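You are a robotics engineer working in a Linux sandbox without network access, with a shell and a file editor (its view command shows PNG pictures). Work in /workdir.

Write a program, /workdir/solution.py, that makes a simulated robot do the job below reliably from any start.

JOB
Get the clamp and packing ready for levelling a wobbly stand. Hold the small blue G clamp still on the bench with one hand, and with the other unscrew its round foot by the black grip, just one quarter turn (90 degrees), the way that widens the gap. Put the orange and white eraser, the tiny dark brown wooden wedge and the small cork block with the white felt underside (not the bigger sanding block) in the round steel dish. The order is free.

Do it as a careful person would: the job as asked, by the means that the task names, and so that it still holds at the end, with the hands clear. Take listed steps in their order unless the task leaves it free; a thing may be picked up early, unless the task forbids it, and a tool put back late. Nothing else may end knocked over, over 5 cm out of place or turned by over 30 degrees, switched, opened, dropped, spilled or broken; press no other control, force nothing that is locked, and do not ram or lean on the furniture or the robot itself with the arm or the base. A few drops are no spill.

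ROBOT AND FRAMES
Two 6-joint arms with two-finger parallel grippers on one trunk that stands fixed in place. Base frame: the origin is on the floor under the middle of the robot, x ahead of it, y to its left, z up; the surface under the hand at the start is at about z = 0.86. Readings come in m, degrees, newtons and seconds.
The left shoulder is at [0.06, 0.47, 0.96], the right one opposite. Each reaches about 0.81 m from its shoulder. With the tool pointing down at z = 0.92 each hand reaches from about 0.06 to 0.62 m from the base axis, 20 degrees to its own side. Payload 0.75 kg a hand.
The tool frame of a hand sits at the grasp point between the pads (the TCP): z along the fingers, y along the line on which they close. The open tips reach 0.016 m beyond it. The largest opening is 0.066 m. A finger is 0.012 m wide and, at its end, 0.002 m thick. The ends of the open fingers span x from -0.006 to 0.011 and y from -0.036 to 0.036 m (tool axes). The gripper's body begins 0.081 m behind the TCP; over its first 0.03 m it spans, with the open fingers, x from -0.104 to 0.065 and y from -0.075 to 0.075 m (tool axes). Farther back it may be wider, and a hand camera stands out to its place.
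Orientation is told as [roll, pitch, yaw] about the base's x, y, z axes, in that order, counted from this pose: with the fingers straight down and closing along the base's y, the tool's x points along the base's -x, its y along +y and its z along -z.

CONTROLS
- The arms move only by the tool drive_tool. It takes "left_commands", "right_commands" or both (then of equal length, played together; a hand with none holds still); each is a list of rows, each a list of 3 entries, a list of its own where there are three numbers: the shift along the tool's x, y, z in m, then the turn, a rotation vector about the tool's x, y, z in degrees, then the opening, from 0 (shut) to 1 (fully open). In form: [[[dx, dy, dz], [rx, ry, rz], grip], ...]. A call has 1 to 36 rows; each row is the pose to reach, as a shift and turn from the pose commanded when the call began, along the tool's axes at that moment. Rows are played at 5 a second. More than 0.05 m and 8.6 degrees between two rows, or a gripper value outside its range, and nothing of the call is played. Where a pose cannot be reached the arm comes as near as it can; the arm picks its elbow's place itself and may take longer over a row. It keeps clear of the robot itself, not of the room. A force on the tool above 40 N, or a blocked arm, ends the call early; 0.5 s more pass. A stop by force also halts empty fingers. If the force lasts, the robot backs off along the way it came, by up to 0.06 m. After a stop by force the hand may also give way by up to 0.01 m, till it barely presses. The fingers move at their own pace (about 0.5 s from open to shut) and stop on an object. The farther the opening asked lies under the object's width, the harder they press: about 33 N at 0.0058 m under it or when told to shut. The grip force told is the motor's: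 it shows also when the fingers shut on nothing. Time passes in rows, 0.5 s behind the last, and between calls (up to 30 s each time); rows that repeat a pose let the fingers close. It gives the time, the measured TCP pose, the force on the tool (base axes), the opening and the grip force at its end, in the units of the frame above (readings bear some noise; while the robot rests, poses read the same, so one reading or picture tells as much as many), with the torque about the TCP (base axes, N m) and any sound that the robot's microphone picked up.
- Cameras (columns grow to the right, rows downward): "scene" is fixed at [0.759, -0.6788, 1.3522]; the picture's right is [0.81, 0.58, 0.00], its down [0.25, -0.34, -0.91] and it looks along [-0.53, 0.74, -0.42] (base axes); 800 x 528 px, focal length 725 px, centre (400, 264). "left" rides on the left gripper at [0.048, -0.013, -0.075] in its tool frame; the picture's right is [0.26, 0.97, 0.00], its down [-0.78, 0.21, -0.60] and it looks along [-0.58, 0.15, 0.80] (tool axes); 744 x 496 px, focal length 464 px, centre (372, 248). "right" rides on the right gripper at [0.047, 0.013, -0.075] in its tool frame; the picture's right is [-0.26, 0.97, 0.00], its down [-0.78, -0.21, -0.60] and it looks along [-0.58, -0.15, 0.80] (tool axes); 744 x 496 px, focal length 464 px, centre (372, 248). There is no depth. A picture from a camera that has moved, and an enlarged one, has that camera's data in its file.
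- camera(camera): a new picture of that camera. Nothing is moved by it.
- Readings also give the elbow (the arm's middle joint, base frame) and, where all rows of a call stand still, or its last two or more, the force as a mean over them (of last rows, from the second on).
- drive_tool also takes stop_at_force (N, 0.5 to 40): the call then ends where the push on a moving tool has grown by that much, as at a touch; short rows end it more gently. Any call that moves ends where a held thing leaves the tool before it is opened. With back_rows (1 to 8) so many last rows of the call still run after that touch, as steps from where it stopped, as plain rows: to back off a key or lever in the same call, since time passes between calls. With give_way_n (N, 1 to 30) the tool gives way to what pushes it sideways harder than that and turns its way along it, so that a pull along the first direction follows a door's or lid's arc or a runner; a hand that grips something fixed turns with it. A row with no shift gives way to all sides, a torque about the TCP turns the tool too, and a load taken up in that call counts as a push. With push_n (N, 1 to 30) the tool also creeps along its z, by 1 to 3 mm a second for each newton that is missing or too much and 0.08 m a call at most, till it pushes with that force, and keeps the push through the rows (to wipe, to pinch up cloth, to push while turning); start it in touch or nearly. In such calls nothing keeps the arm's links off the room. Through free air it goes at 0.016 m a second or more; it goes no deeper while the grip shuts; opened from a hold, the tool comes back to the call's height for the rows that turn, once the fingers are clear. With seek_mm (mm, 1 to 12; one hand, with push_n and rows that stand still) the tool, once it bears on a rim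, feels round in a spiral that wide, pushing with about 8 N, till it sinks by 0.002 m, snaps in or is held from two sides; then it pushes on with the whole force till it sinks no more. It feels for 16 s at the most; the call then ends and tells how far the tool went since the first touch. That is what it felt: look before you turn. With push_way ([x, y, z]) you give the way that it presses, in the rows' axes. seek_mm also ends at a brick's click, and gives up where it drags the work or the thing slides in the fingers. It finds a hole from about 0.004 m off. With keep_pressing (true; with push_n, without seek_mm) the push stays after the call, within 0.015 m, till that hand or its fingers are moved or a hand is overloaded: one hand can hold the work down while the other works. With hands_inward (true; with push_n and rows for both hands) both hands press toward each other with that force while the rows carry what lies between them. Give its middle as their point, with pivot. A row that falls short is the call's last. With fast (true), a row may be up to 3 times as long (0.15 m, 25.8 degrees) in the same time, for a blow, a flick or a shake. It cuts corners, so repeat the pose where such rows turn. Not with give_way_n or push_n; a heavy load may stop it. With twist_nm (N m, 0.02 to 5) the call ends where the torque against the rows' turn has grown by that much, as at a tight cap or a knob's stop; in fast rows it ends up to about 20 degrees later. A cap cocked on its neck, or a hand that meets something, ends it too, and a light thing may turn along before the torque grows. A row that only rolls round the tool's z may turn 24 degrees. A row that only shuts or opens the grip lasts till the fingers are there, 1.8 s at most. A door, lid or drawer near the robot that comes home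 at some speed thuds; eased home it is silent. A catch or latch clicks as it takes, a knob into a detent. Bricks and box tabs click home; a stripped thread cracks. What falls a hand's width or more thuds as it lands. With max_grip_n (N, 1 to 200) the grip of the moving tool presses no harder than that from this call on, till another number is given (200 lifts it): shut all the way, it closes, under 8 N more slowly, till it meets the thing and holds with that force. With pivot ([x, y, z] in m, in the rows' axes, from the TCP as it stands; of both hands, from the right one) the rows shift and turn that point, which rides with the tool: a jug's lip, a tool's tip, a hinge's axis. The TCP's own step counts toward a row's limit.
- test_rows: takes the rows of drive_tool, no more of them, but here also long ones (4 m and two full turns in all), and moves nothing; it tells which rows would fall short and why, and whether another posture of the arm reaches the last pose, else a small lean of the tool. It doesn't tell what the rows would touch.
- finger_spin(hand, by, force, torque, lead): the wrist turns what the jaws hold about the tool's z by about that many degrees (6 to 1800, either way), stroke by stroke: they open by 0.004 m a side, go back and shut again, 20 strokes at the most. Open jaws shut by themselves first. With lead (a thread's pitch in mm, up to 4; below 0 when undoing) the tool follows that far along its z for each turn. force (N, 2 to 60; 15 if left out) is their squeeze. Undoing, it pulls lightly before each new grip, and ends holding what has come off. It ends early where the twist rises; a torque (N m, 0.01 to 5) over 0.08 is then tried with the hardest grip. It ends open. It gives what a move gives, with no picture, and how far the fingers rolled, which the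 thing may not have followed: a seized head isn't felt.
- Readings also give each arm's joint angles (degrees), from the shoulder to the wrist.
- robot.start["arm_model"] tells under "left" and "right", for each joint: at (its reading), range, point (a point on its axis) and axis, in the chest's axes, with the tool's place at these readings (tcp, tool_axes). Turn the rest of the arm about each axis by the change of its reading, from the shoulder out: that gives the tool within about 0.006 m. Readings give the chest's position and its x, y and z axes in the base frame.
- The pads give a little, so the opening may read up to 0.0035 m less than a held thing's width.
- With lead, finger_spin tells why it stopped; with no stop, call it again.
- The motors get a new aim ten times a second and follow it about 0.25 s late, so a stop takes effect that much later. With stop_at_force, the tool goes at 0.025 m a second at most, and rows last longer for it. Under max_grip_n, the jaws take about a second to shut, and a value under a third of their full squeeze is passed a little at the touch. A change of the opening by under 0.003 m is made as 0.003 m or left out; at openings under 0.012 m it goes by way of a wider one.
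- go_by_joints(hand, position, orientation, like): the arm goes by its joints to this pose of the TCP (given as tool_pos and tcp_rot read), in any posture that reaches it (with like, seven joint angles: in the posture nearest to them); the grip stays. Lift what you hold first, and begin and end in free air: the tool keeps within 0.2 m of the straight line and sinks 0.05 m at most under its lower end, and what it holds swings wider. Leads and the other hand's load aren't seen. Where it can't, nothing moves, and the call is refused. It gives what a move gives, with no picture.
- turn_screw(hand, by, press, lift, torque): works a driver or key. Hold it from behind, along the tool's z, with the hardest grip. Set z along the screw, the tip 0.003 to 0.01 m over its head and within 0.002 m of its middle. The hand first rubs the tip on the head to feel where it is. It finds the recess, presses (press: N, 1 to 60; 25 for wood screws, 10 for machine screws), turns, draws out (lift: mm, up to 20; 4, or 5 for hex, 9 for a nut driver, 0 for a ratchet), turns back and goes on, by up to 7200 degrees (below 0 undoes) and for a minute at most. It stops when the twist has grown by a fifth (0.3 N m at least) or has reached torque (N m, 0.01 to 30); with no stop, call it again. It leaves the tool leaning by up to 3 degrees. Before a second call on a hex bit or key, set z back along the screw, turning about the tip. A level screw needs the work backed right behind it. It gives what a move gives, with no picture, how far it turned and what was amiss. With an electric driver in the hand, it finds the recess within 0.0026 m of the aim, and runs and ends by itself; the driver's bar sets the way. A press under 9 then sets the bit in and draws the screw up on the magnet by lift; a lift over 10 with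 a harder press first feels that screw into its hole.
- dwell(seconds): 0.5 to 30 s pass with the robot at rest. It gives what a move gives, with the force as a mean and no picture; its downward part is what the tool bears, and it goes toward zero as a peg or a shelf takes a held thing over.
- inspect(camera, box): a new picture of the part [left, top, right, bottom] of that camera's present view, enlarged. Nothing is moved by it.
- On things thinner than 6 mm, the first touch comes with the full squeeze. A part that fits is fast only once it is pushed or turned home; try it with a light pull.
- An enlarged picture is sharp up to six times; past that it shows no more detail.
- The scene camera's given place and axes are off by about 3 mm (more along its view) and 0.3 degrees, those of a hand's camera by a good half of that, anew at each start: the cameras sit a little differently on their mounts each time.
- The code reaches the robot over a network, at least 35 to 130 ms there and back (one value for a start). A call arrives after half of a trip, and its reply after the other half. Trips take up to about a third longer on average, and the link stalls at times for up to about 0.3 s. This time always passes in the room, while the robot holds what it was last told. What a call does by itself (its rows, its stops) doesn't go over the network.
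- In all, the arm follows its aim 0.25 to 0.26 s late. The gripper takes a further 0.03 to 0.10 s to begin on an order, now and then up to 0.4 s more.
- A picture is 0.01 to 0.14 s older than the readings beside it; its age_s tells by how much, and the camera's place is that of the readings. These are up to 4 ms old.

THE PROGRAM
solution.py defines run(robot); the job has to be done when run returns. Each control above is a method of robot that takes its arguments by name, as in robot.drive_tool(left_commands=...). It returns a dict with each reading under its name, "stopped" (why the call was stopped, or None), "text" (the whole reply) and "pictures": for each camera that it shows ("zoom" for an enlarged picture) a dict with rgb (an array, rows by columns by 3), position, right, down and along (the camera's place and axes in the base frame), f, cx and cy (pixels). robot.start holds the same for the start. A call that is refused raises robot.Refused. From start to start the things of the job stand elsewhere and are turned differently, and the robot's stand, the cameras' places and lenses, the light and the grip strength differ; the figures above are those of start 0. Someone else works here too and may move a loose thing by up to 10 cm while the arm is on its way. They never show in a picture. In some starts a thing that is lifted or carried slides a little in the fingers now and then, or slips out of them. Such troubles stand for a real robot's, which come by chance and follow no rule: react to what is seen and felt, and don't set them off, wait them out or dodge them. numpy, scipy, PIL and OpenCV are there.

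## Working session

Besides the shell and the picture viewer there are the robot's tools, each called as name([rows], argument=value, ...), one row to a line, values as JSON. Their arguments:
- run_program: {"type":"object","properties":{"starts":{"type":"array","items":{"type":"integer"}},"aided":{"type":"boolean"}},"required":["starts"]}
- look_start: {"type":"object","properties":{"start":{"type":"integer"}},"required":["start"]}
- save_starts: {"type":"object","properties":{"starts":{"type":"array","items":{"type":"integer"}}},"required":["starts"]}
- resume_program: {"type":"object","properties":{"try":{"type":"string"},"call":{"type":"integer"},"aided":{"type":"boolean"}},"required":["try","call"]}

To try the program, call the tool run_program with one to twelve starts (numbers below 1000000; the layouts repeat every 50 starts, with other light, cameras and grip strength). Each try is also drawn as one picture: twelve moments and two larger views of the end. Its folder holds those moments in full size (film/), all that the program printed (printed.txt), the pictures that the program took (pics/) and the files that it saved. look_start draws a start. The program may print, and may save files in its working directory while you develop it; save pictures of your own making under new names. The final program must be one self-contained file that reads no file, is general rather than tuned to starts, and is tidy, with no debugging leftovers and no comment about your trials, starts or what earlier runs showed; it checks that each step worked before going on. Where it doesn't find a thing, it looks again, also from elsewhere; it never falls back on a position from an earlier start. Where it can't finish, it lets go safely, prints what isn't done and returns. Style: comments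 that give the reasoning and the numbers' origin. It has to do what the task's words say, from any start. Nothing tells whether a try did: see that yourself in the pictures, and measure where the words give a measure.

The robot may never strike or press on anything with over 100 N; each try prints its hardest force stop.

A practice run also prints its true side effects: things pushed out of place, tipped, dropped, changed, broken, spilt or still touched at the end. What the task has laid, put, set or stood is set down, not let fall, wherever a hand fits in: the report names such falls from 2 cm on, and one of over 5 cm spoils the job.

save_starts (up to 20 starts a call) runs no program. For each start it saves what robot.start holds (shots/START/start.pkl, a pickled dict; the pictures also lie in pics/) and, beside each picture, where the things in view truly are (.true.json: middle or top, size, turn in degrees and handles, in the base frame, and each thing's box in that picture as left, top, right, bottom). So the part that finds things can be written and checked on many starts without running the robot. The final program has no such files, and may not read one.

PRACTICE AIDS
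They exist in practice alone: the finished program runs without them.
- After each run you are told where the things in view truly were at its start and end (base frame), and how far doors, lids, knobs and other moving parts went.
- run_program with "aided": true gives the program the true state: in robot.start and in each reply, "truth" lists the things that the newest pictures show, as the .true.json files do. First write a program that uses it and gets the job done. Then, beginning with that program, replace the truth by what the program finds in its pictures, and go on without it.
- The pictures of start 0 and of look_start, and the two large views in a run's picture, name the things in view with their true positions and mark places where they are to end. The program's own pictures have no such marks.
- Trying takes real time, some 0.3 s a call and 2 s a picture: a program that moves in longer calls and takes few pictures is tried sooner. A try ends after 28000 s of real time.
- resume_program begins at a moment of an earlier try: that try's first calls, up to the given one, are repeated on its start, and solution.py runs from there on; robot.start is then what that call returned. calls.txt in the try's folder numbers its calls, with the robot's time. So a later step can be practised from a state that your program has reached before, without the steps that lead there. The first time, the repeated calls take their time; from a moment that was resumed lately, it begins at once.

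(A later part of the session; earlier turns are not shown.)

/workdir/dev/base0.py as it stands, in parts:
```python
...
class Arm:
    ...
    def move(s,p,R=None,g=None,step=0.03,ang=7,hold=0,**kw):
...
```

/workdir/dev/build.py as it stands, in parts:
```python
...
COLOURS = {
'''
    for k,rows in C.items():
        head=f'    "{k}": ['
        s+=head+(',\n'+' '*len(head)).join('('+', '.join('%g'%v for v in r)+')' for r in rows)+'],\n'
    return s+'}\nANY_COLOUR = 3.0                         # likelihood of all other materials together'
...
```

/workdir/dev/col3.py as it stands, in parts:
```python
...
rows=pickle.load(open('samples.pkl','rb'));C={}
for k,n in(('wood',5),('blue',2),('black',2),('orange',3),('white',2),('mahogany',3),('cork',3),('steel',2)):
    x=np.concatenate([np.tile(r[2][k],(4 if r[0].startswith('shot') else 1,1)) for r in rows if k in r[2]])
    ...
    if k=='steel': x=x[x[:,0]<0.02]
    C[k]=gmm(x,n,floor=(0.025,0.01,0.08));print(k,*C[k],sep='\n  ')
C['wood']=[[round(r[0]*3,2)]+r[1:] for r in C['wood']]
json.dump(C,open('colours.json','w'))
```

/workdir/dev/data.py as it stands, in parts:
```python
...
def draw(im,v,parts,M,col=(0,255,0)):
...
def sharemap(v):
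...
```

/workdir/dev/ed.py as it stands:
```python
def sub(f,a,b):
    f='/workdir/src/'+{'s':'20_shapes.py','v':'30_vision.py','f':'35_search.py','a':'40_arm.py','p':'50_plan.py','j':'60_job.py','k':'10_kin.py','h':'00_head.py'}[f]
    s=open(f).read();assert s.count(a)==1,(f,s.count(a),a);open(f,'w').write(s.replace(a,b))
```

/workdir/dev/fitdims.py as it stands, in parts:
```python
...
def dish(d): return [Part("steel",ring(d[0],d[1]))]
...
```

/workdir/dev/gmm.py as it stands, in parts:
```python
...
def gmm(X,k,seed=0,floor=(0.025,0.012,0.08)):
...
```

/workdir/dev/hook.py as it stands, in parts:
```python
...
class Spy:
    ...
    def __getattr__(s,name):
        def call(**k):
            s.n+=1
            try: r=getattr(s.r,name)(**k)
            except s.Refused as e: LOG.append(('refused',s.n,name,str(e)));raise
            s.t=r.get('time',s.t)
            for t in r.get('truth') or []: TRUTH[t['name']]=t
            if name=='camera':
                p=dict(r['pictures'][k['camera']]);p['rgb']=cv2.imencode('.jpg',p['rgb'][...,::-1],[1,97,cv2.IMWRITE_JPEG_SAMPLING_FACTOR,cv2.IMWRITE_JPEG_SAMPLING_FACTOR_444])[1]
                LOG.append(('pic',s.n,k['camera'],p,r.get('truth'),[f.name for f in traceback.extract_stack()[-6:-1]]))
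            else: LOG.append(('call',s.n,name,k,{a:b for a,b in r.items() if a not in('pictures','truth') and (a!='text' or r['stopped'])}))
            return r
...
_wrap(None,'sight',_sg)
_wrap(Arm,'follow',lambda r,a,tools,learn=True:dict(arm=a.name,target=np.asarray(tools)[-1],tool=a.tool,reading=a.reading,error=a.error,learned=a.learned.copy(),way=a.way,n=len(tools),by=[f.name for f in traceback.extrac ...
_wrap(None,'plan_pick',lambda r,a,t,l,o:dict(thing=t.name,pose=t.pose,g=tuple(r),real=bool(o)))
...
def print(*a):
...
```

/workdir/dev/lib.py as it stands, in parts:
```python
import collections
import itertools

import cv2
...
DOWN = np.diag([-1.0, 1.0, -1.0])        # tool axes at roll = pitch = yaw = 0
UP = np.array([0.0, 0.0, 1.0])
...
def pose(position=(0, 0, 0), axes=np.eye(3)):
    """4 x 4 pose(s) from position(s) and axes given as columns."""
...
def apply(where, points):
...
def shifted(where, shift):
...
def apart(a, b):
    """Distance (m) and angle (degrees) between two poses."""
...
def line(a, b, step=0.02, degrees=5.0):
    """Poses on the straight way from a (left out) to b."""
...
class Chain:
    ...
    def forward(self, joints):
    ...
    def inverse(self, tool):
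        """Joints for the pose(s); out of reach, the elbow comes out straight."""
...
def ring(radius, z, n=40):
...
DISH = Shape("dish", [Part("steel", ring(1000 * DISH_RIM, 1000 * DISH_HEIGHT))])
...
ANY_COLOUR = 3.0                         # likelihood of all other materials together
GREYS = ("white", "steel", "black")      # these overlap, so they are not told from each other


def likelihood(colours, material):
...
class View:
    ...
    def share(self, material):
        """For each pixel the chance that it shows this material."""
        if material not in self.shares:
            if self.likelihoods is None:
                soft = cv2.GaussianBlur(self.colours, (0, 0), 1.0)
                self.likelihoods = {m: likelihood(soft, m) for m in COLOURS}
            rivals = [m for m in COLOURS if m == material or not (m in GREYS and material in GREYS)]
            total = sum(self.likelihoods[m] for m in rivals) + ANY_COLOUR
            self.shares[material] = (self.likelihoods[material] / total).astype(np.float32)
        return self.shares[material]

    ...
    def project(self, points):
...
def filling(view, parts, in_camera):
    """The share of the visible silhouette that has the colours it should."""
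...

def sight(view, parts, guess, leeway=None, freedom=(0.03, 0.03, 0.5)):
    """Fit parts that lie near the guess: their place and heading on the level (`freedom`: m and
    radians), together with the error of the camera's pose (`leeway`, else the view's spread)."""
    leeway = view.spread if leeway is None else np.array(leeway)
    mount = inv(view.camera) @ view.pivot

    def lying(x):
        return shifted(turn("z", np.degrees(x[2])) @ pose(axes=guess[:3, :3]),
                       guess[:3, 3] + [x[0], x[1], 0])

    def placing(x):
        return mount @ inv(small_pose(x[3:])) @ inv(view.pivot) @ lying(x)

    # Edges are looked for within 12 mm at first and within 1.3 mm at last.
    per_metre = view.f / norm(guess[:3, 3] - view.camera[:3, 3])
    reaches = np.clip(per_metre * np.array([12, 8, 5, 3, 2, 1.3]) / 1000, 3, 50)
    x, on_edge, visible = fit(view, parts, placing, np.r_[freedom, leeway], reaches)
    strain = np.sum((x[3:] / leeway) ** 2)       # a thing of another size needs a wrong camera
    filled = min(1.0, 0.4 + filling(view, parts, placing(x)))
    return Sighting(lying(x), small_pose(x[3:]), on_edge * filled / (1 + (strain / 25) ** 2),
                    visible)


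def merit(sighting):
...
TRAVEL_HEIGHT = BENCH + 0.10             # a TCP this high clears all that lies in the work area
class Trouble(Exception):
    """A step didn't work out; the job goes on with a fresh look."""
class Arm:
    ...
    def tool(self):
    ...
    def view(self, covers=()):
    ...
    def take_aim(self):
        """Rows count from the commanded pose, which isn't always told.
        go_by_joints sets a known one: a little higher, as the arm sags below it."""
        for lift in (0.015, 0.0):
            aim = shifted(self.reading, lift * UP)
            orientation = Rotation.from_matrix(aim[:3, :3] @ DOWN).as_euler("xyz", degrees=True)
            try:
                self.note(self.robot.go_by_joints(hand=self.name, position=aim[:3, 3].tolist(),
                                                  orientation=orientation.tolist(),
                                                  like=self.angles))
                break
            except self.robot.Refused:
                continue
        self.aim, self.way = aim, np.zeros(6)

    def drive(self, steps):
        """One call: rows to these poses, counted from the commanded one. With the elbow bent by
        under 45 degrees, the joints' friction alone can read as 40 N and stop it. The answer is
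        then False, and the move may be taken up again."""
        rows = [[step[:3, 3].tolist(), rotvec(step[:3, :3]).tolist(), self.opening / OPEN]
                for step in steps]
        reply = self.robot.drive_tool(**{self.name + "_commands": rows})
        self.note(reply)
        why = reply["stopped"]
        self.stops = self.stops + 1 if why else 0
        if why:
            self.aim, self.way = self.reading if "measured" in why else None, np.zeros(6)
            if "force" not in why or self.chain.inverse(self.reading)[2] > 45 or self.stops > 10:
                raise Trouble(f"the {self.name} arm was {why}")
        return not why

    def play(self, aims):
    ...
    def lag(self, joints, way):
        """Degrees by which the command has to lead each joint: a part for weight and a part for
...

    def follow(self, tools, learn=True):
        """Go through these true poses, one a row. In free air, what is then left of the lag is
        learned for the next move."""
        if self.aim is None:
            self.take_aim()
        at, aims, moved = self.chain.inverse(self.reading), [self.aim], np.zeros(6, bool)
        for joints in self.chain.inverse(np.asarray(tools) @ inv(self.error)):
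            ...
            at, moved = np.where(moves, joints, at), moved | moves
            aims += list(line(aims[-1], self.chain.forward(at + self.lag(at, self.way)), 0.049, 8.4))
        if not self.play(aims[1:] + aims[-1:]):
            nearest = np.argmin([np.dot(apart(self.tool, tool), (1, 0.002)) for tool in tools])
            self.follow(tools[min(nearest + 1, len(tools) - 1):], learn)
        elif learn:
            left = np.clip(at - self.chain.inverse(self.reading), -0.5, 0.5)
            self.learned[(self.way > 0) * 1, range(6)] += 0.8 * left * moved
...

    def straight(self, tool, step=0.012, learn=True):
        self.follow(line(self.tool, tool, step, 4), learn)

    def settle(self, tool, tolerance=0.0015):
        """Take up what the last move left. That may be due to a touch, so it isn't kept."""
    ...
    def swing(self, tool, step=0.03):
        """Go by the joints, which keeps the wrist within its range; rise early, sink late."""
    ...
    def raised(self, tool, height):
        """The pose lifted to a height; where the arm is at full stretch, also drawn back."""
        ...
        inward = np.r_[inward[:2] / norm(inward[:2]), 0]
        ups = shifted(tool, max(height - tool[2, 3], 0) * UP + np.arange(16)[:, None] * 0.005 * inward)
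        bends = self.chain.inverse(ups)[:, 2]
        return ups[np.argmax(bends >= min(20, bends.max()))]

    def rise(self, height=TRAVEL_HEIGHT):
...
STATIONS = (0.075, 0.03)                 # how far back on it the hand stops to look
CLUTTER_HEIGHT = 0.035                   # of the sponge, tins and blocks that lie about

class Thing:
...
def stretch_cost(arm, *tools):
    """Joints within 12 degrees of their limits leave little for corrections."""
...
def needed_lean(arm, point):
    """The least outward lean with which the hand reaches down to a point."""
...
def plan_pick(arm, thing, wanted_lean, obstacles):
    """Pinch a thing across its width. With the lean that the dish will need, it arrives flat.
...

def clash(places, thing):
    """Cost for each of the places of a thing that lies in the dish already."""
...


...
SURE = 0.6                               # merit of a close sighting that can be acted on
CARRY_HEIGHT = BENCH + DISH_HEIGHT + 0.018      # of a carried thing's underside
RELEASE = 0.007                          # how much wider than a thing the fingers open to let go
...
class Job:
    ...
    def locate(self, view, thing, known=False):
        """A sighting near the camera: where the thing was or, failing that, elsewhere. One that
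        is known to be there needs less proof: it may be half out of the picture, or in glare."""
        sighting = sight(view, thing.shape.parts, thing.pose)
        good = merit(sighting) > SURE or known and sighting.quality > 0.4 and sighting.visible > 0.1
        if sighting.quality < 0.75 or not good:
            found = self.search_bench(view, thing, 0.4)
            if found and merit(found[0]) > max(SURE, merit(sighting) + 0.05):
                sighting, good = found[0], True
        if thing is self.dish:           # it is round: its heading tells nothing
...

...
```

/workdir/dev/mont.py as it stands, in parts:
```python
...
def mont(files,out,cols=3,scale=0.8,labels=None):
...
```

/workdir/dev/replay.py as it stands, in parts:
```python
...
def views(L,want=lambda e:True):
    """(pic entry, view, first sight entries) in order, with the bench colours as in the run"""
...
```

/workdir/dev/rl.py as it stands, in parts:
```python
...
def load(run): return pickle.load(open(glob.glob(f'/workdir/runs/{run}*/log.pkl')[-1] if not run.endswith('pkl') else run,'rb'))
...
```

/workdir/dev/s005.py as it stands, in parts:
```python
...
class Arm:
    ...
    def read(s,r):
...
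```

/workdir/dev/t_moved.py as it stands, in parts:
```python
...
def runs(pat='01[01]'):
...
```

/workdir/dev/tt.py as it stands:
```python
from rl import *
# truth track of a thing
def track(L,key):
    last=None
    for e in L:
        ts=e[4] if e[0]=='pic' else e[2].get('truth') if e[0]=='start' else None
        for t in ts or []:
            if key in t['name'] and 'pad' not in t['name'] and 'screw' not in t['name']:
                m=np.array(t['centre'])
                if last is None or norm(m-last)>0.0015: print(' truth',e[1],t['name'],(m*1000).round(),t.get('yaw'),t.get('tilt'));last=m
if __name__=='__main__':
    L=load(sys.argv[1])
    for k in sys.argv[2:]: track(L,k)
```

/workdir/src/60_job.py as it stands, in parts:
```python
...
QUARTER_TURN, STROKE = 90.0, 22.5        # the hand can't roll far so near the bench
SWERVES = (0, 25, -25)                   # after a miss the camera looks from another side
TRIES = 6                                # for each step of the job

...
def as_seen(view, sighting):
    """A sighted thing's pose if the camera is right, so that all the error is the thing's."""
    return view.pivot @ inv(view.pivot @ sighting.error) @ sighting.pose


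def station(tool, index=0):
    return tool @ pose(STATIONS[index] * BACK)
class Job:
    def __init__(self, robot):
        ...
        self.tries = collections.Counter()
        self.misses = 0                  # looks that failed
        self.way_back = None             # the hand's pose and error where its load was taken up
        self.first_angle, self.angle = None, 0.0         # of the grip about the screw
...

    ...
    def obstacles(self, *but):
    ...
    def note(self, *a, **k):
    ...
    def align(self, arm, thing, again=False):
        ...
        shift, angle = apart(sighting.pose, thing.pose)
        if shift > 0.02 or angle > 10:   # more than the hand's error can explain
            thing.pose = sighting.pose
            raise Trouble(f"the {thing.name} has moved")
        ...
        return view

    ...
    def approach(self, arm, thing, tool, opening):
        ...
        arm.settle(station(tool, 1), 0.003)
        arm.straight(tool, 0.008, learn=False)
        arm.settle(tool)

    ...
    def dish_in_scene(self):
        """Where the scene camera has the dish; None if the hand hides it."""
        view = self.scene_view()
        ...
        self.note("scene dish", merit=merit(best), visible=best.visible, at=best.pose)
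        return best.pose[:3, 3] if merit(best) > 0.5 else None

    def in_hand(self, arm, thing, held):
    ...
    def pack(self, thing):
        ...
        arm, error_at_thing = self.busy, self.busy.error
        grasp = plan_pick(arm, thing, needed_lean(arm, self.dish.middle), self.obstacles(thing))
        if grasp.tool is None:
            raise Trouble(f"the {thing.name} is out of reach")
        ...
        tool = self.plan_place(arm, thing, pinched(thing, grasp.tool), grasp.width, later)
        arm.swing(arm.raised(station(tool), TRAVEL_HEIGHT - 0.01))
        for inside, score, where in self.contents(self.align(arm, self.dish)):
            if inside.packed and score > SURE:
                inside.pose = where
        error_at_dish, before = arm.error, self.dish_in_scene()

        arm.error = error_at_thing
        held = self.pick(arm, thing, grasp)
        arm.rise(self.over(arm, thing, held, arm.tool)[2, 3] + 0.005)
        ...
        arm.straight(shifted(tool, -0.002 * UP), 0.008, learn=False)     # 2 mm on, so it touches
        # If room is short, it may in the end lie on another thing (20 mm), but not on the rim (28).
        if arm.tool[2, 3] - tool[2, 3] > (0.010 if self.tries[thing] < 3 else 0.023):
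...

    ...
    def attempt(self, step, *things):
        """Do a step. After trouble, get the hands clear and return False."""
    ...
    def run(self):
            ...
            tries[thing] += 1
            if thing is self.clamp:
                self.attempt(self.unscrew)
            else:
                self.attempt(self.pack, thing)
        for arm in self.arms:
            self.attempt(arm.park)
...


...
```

```bash
cd /workdir/dev && sed -i "s/('wood',5)/('wood',3)/" col3.py && python col3.py | head -4 && python - <<'E'
from ed import sub
sub('v','''GREYS = ("white", "steel", "black")      # these overlap, so they are not told from each other
''','''GREYS = ("white", "steel", "black")      # these overlap, so they are not told from each other
MIRRORED = ("orange", "mahogany", "cork")        # the dish also shows the colours of its contents
''')
sub('v','''            rivals = [m for m in COLOURS if m == material or not (m in GREYS and material in GREYS)]
            total = sum(self.likelihoods[m] for m in rivals) + ANY_COLOUR
            self.shares[material] = (self.likelihoods[material] / total).astype(np.float32)
''','''            own = [material, *MIRRORED] if material == "steel" else [material]
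            rivals = [m for m in COLOURS if m not in own and not (m in GREYS and material in GREYS)]
            mine, theirs = (sum(self.likelihoods[m] for m in group) for group in (own, rivals))
            self.shares[material] = (mine / (mine + theirs + ANY_COLOUR)).astype(np.float32)
''')
sub('j','''        sighting = sight(view, thing.shape.parts, thing.pose)
        good =''','''        sighting = sight(view, thing.shape.parts, thing.pose)
        for shift in ring(0.018, 0, 6):  # the hand's error may have put the first guess too far off
            if sighting.quality < CLEAR:
                rival = sight(view, thing.shape.parts, shifted(thing.pose, shift))
                sighting = rival if merit(rival) > merit(sighting) + 0.05 else sighting
        good =''')
sub('j','if sighting.quality < 0.75 or not good:','if sighting.quality < CLEAR or not good:')
sub('j','''CARRY_HEIGHT =''','''CLEAR = 0.7                              # quality of a fit that no wrong one comes up to
CARRY_HEIGHT =''')
E
cd .. && python dev/build.py && cd dev && time python t_loc.py '01[01]'
```

```text
wood
  [0.04, 0.07, 0.0, -0.49, 0.054, 0.019, 0.22, 0.27, -0.9]
  [0.18, 0.12, 0.02, -0.11, 0.076, 0.02, 0.15, 0.11, -1.2]
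  [0.78, 0.01, 0.0, -0.02, 0.045, 0.02, 0.13, -0.13, -2.8]
over blue 29 missed 0 quality [0.69 0.72 0.8  0.82] err [ 6.6 11.6 13.3]
over orange 29 missed 0 quality [0.77 0.78 0.83 0.88] err [4.5 9.  9.8]
over mahogany 31 missed 0 quality [0.75 0.82 0.97 0.98] err [ 5.7  8.3 14.1]
over cork 33 missed 0 quality [0.65 0.67 0.78 0.83] err [ 8.8 13.6 17.2]
over steel 157 missed 0 quality [0.68 0.74 0.83 0.87] err [ 4.   7.4 16. ]
align blue 343 missed 2 quality [0.47 0.51 0.66 0.73] err [ 6.5 11.7 17.8]
align orange 45 missed 1 quality [0.45 0.54 0.68 0.78] err [ 3.9  9.1 16.3]
align mahogany 51 missed 0 quality [0.76 0.83 0.96 0.97] err [ 4.4 10.4 13.7]
align cork 44 missed 0 quality [0.57 0.65 0.81 0.92] err [ 5.5 11.7 23.9]
align steel 82 missed 0 quality [0.4  0.48 0.8  0.9 ] err [ 5.1 12.6 37.2]
missed [('1_12', 137, 'bl'), ('1_12', 189, 'bl'), ('1_7', 40, 'or')]
wrong [('1_7', 31, 'st', 29, 0, np.float64(0.47)), ('1_7', 68, 'st', 34, 0, np.float64(0.55)), ('1_7', 74, 'st', 37, 0, np.float64(0.58)), ('1_7', 80, 'st', 35, 0, np.float64(0.47))]
moved: found 16 of 31
real	1m7.968s
user	2m10.640s
sys	0m2.474s
```

```bash
cd /workdir/dev && cat > show.py <<'E'
from replay import *
def show(items,scale=0.55,cols=4,maps=True):
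    ims=[];labs=[]
    for run in dict.fromkeys(r for r,_ in items):
        L=load(run+'/../'+run) if 0 else pickle.load(open(f'/workdir/runs/{run}/log.pkl','rb'));ns=[n for r,n in items if r==run];J=Job.__new__(Job);J.dish=Thing(DISH)
        for e,v,S in views(L,lambda e:e[1] in ns):
            sh=MAT[S[0]['mat']];im=bgr(pic(e));draw(im,v,sh.parts,inv(v.camera)@S[0]['guess'],(0,0,255))
            s=J.locate(v,Thing(sh,S[0]['guess']),True) or sight(v,sh.parts,S[0]['guess']);M=inv(v.camera)@v.pivot@inv(s.error)@inv(v.pivot)@s.pose
            im[v.covered>0]=im[v.covered>0]//2+np.uint8([60,0,60]);draw(im,v,sh.parts,M);ims+=[im]+[sharemap(v)]*maps;labs+=['%s %d q%.2f v%.2f fill%.2f'%(run[9:],e[1],s.quality,s.visible,filling(v,sh.parts,M))]+['']*maps
    mont(ims,'/workdir/v/a.jpg',cols,scale,labs)
E
python - <<'E'
from show import *
R=pickle.load(open('loc.pkl','rb'));B=sorted([r for r in R if r['m']=='blue' and r['s']],key=lambda r:r['s'][2])[:9:3]
show([('011_start12',137),('011_start12',189),('011_start7',40)]+[(r['run'],r['n']) for r in B])
E
```

```text
(no output)
```

View /workdir/v/a.jpg

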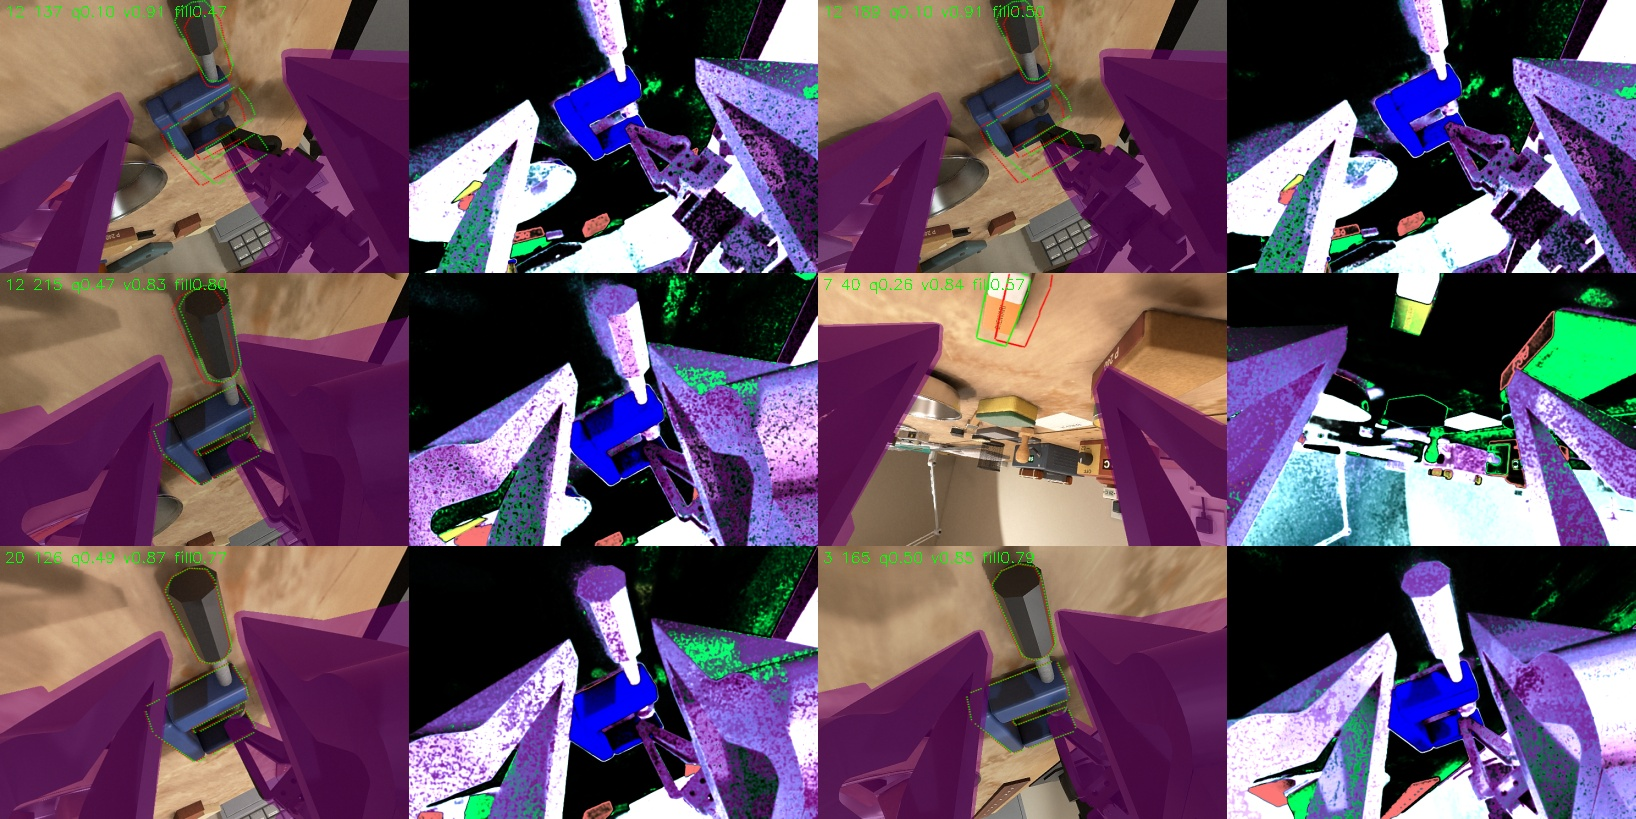

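```bash
cd /workdir/dev && python - <<'E'
s=open('col3.py').read()
s=s.replace("""    C[k]=gmm(x,n,floor=(0.025,0.01,0.08));print(k,*C[k],sep='\\n  ')
""","""    C[k]=gmm(x,n,floor=(0.025,0.01,0.08))
    if k=='orange':
        glare=(x[:,0]<0.62)&(x[:,2]>-0.3);C[k]=gmm(x[~glare],2,floor=(0.025,0.01,0.08))+[[0.2]+gmm(x[glare],1)[0][1:]];print(glare.mean(),C[k])
""")
open('col3.py','w').write(s)
from ed import sub
sub('f','''def sight(view, parts, guess, leeway=None, freedom=(0.03, 0.03, 0.5)):''','''def sight(view, parts, guess, leeway=None, freedom=(0.03, 0.03, 0.5), reach=0.012):''')
sub('f','''    # Edges are looked for within 12 mm at first and within 1.3 mm at last.
''','''    # Edges are looked for within `reach` at first, then ever nearer, at last within 1.3 mm.
''')
sub('f','''    reaches = np.clip(per_metre * np.array([12, 8, 5, 3, 2, 1.3]) / 1000, 3, 50)
''','''    reaches = np.clip(per_metre * np.geomspace(reach, 0.0013, int(500 * reach)), 3, 70)
''')
sub('j','''        for shift in ring(0.018, 0, 6):  # the hand's error may have put the first guess too far off
            if sighting.quality < CLEAR:
                rival = sight(view, thing.shape.parts, shifted(thing.pose, shift))
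''','''        # The hand's error may have put the first guess too far off for that.
        for shift, reach in [(0, 0.028)] + [(shift, 0.016) for shift in ring(0.018, 0, 6)]:
            if sighting.quality < CLEAR:
                rival = sight(view, thing.shape.parts, shifted(thing.pose, shift), reach=reach)
''')
E
python col3.py; cd .. && python dev/build.py && cd dev && time python t_loc.py '01[01]'
```

```text
0.13867939289626036 [[0.26, 0.91, 0.14, -0.7, 0.184, 0.057, 0.23, 0.51, -0.1], [0.74, 0.98, 0.32, -0.33, 0.154, 0.052, 0.12, 0.5, -0.5], [0.2, 0.43, 0.04, -0.08, 0.122, 0.049, 0.11, 0.42, -0.4]]
over blue 29 missed 0 quality [0.69 0.72 0.8  0.82] err [ 6.5 11.6 13.3]
over orange 29 missed 0 quality [0.8  0.81 0.84 0.89] err [4.3 8.7 9.8]
over mahogany 31 missed 0 quality [0.74 0.82 0.97 0.98] err [ 5.7  8.3 13.4]
over cork 33 missed 0 quality [0.65 0.67 0.78 0.83] err [ 8.4 13.6 16.7]
over steel 157 missed 0 quality [0.68 0.74 0.83 0.87] err [ 4.   7.5 16. ]
align blue 343 missed 0 quality [0.48 0.51 0.66 0.73] err [ 6.5 11.7 24. ]
align orange 45 missed 0 quality [0.44 0.49 0.68 0.78] err [ 3.7  7.8 15.8]
align mahogany 51 missed 0 quality [0.76 0.83 0.96 0.97] err [ 4.4 10.3 13.7]
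align cork 44 missed 0 quality [0.56 0.65 0.81 0.92] err [ 5.5 11.6 23.9]
align steel 82 missed 0 quality [0.41 0.51 0.83 0.9 ] err [ 5.  15.8 24.3]
missed []
wrong []
moved: found 16 of 31
real	1m13.066s
user	2m20.522s
sys	0m2.848s
```

```bash
cd /workdir/dev && python - <<'E'
from t_moved import *
for name,L in runs():
    st=L[0][2];cam=np.array(st['pictures']['scene']['position']);P={e[1]:e for e in L if e[0]=='pic'}
    N=[e for e in L if e[0]=='note' and e[2][0]=='scene dish'];out=[]
    for a,b in zip(N,N[1:]):
        if b[1]-a[1]>22 or any(e[0]=='print' and a[1]<e[1]<b[1] for e in L) or not any(e[0]=='note' and e[2][0]=='in hand' and a[1]<e[1]<b[1] for e in L): continue
        tr=[np.array([t['centre'] for t in P[e[1]][4] if 'dish' in t['name']] or [[0,0,0]])[0] for e in(a,b)]
        d=(b[3]['at']-a[3]['at'])[:3,3];ray=a[3]['at'][:3,3]-cam;ray/=norm(ray)
        out.append('%.0f/%.0f(%.2f,%.2f%s)'%(norm(d)*1000,norm(np.cross(d,ray))*1000,a[3]['merit'],b[3]['merit'],' TRUE %d'%(norm(tr[1]-tr[0])*1000) if norm(tr[1]-tr[0])>0.002 else ''))
    print(name[2:],*out)
E
```

```text
0_start1 0/0(0.96,0.97) 0/0(0.97,0.92) 0/0(0.92,0.90) 1/0(0.90,0.94) 1/0(0.94,0.87)
0_start13 0/0(0.98,0.99) 1/1(0.99,0.89) 2/1(0.89,0.87) 0/0(0.87,0.78) 1/0(0.78,0.80)
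0_start15 0/0(0.95,0.90) 1/1(0.90,0.92) 0/0(0.92,0.95) 2/1(0.88,0.80) 2/2(0.91,0.80)
0_start18 2/1(0.94,0.88) 1/1(0.88,0.91) 0/0(0.91,0.86) 1/0(0.86,0.87) 1/1(0.87,0.83)
0_start2 0/0(0.95,0.96) 1/1(0.96,0.89) 0/0(0.91,0.90) 2/1(0.90,0.93) 1/0(0.94,0.85)
0_start20 1/0(0.94,0.95) 1/1(0.95,0.87) 1/1(0.87,0.78) 0/0(0.78,0.79) 0/0(0.79,0.68)
0_start21 4/1(0.97,0.97) 13/4(0.97,0.82) 10/4(0.82,0.83) 4/1(0.87,0.70) 4/2(0.70,0.79) 2/1(0.78,0.60)
0_start28 2/1(0.94,0.86) 1/1(0.86,0.91) 1/1(0.91,0.90) 2/1(0.90,0.82) 0/0(0.82,0.84)
0_start3 0/0(0.66,0.59) 0/0(0.59,0.71) 0/0(0.71,0.65) 2/1(0.65,0.82) 0/0(0.85,0.72)
0_start5 0/0(0.91,0.89) 1/1(0.89,0.91) 0/0(0.91,0.88) 0/0(0.91,0.84) 1/1(0.84,0.89) 0/0(0.89,0.79)
1_start10 0/0(0.97,0.97) 0/0(0.97,0.90) 0/0(0.90,0.91) 0/0(0.91,0.88) 0/0(0.88,0.82)
1_start11 1/0(0.78,0.80) 0/0(0.80,0.82) 2/1(0.82,0.82) 3/2(0.82,0.91) 2/1(0.91,0.85)
1_start12 1/0(0.92,0.91) 1/1(0.91,0.82) 2/1(0.82,0.81)
1_start14 1/1(0.94,0.91) 4/2(0.91,0.84) 0/0(0.84,0.81) 2/1(0.81,0.85) 2/1(0.85,0.75)
1_start16 0/0(0.96,0.96) 1/1(0.96,0.92) 1/1(0.92,0.94) 1/1(0.94,0.90) 1/1(0.90,0.80)
1_start17 2/1(0.92,0.84) 1/1(0.84,0.86) 0/0(0.86,0.87) 1/0(0.86,0.88) 1/0(0.88,0.83) 1/1(0.83,0.81)
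1_start4 0/0(0.96,0.92) 2/1(0.92,0.85) 1/1(0.85,0.84) 0/0(0.84,0.55) 1/0(0.55,0.76)
1_start6 1/1(0.94,0.87) 1/1(0.87,0.76) 56/51(0.76,0.66 TRUE 57) 2/1(0.73,0.73) 2/1(0.73,0.68) 2/1(0.68,0.57)
1_start7 1/1(0.96,0.95) 0/0(0.90,0.84) 2/1(0.88,0.89)
1_start9 1/1(0.66,0.73) 1/1(0.73,0.65) 0/0(0.65,0.72) 0/0(0.72,0.90) 1/0(0.90,0.81)
```

```bash
cd /workdir/dev && python - <<'E'
from ed import sub
sub('a','''        """Rows count from the commanded pose, which isn't always told.
        go_by_joints sets a known one: a little higher, as the arm sags below it."""
        for lift in (0.015, 0.0):
            aim = shifted(self.reading, lift * UP)
            orientation = Rotation.from_matrix(aim[:3, :3] @ DOWN).as_euler("xyz", degrees=True)
            try:
                self.note(self.robot.go_by_joints(hand=self.name, position=aim[:3, 3].tolist(),
                                                  orientation=orientation.tolist(),
                                                  like=self.angles))
                break
            except self.robot.Refused:
                continue
        self.aim, self.way = aim, np.zeros(6)
''','''        """Rows count from the commanded pose, which isn't told, and which a stop changes.
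        go_by_joints sets a known one: 15 mm up, as the arm sags about that much below it.
        If it is refused, that pose is still the best guess."""
        self.aim, self.way = shifted(self.reading, 0.015 * UP), np.zeros(6)
        angles = Rotation.from_matrix(self.aim[:3, :3] @ DOWN).as_euler("xyz", degrees=True)
        with contextlib.suppress(self.robot.Refused):
            self.note(self.robot.go_by_joints(hand=self.name, position=self.aim[:3, 3].tolist(),
                                              orientation=angles.tolist(), like=self.angles))
''')
sub('h','import collections\n','import collections\nimport contextlib\n')
sub('a','''            self.aim, self.way = self.reading if "measured" in why else None, np.zeros(6)
''','''            self.aim = None
''')
sub('a','''    def follow(self, tools, learn=True):
        """Go through these true poses, one a row. In free air, what is then left of the lag is
        learned for the next move."""
        if self.aim is None:
            self.take_aim()
''','''    def follow(self, tools, free=True):
        """Go through these true poses, one a row. In `free` air the hand has to arrive, and
        what is left of the lag is learned for the next move."""
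        fresh = self.aim is None
        if fresh:
            self.take_aim()
''')
sub('a','''            aims += list(line(aims[-1], self.chain.forward(at + self.lag(at, self.way)), 0.049, 8.4))
        if not self.play(aims[1:] + aims[-1:]):
            nearest = np.argmin([np.dot(apart(self.tool, tool), (1, 0.002)) for tool in tools])
            self.follow(tools[min(nearest + 1, len(tools) - 1):], learn)
        elif learn:
''','''            aim = self.chain.forward(at + self.lag(at, self.way))
            aims += list(line(aims[-1], aim, 0.049, 8.4))                # the longest row allowed
        done = self.play(aims[1:] + aims[-1:])
        short = apart(self.tool, tools[-1])[0]
        if not done:
            nearest = np.argmin([np.dot(apart(self.tool, tool), (1, 0.002)) for tool in tools])
            self.follow(tools[min(nearest + 1, len(tools) - 1):], free)
        elif free and short > 0.012 and not fresh:       # more than lag: the command has shifted
            self.aim = None
            self.follow(tools[-1:])
        elif free and short > 0.025:
            raise Trouble(f"the {self.name} hand doesn't get to where it is sent")
        elif free:
''')
sub('a','''    def straight(self, tool, step=0.012, learn=True):
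        self.follow(line(self.tool, tool, step, 4), learn)
''','''    def straight(self, tool, step=0.012, free=True):
        self.follow(line(self.tool, tool, step, 4), free)
''')
sub('a','''        ups = shifted(tool, max(height - tool[2, 3], 0) * UP + np.arange(16)[:, None] * 0.005 * inward)
        bends = self.chain.inverse(ups)[:, 2]
''','''        backs = np.outer(np.arange(0, 0.08, 0.005), inward)
        ups = shifted(tool, max(height - tool[2, 3], 0) * UP + backs)
        bends = self.chain.inverse(ups @ inv(self.error))[:, 2]
''')
s=open('/workdir/src/60_job.py').read().replace('learn=False','free=False');open('/workdir/src/60_job.py','w').write(s)
sub('j','''        if shift > 0.02 or angle > 10:   # more than the hand's error can explain
''','''        if shift > 0.035 or angle > 15:  # more than the errors of two postures can explain
''')
sub('j','''                return view
            raise Trouble(f"the {thing.name} is out of sight")
''','''                return view
            self.misses += 1
            raise Trouble(f"the {thing.name} is out of sight")
''')
sub('j','''        self.misses = 0                  # looks that failed
''','''        self.misses = 0                  # looks that have failed in this step
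''')
sub('j','''SWERVES = (0, 25, -25)                   # after a miss the camera looks from another side
''','''SWERVES = (0, 25, -25)                   # after a miss the camera looks from another side,
STEEPER = (0, 0, 15, 30)                 # and after more of them the hand comes in steeper
''')
sub('j','''        grasp = plan_pick(arm, thing, needed_lean(arm, self.dish.middle), self.obstacles(thing))
''','''        lean = needed_lean(arm, self.dish.middle) - STEEPER[self.misses % 4]
        grasp = plan_pick(arm, thing, lean, self.obstacles(thing))
''')
sub('j','''        arm.swing(arm.raised(station(tool), TRAVEL_HEIGHT - 0.01))
''','''        arm.swing(overlook(arm, tool, self.dish))
''')
sub('j','''        error_at_dish, before = arm.error, self.dish_in_scene()

''','''        error_at_dish, before = arm.error, self.dish_in_scene()
        arm.rise()

''')
sub('j','''        """Where the scene camera has the dish; None if the hand hides it."""''','''        """The dish's place across the scene camera's line of sight (m), which it tells far better
        than the distance; None if the hand hides the dish."""''')
sub('j','''        return best.pose[:3, 3] if merit(best) > 0.5 else None
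''','''        scale = norm(self.dish.middle - view.camera[:3, 3]) / view.f
        return scale * view.project(best.pose[:3, 3])[0] if merit(best) > 0.5 else None
''')
sub('j','''        # If room is short,''','''        arm.settle(tool, 0.005)
        # If room is short,''')
sub('j','''            if thing is self.clamp:
                self.attempt(self.unscrew)
            else:
                self.attempt(self.pack, thing)
''','''            if self.attempt(self.unscrew) if thing is self.clamp else self.attempt(self.pack, thing):
                self.misses = 0
''')
sub('p','''def clash(places, thing):''','''def overlook(arm, tool, dish):
    """A pose like `tool`, so that the hand's error is much the same, but at travelling height
    and drawn back till the camera has most of the dish's rim in its picture."""
    top = arm.raised(tool, TRAVEL_HEIGHT + 0.01)
    ahead = (top @ arm.mount)[:3, 2] * [1, 1, 0]
    backs = np.arange(0, 0.13, 0.01)
    tools = shifted(top, -np.outer(backs, ahead / norm(ahead)))
    rim = apply(inv(tools @ arm.mount) @ dish.pose, DISH.parts[0].corners)
    seen = (np.abs(rim[..., :2]) < rim[..., 2:] * HALF_PICTURE).all(-1).mean(-1)
    return tools[np.argmin(5 * np.maximum(0.85 - seen, 0) + 3 * backs + stretch_cost(arm, tools))]


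def clash(places, thing):''')
sub('p','''CLUTTER_HEIGHT =''','''HALF_PICTURE = (0.75, 0.5)               # a hand camera's half width and height over its focal length
CLUTTER_HEIGHT =''')
s=open('hook.py').read()
s=s.replace("lambda r,a,tools,learn=True:","lambda r,a,tools,free=True:").replace("if a not in('pictures','truth') and (a!='text' or r['stopped'])}))","if a not in('pictures','truth','text')}|dict(text=' | '.join(l for l in r['text'].splitlines() if not l.startswith(('left','right','chest','time','truth'))))))")
open('hook.py','w').write(s)
E
cd .. && python dev/build.py dev/hook.py && python -c "import solution"
```

```text
(no output)
```

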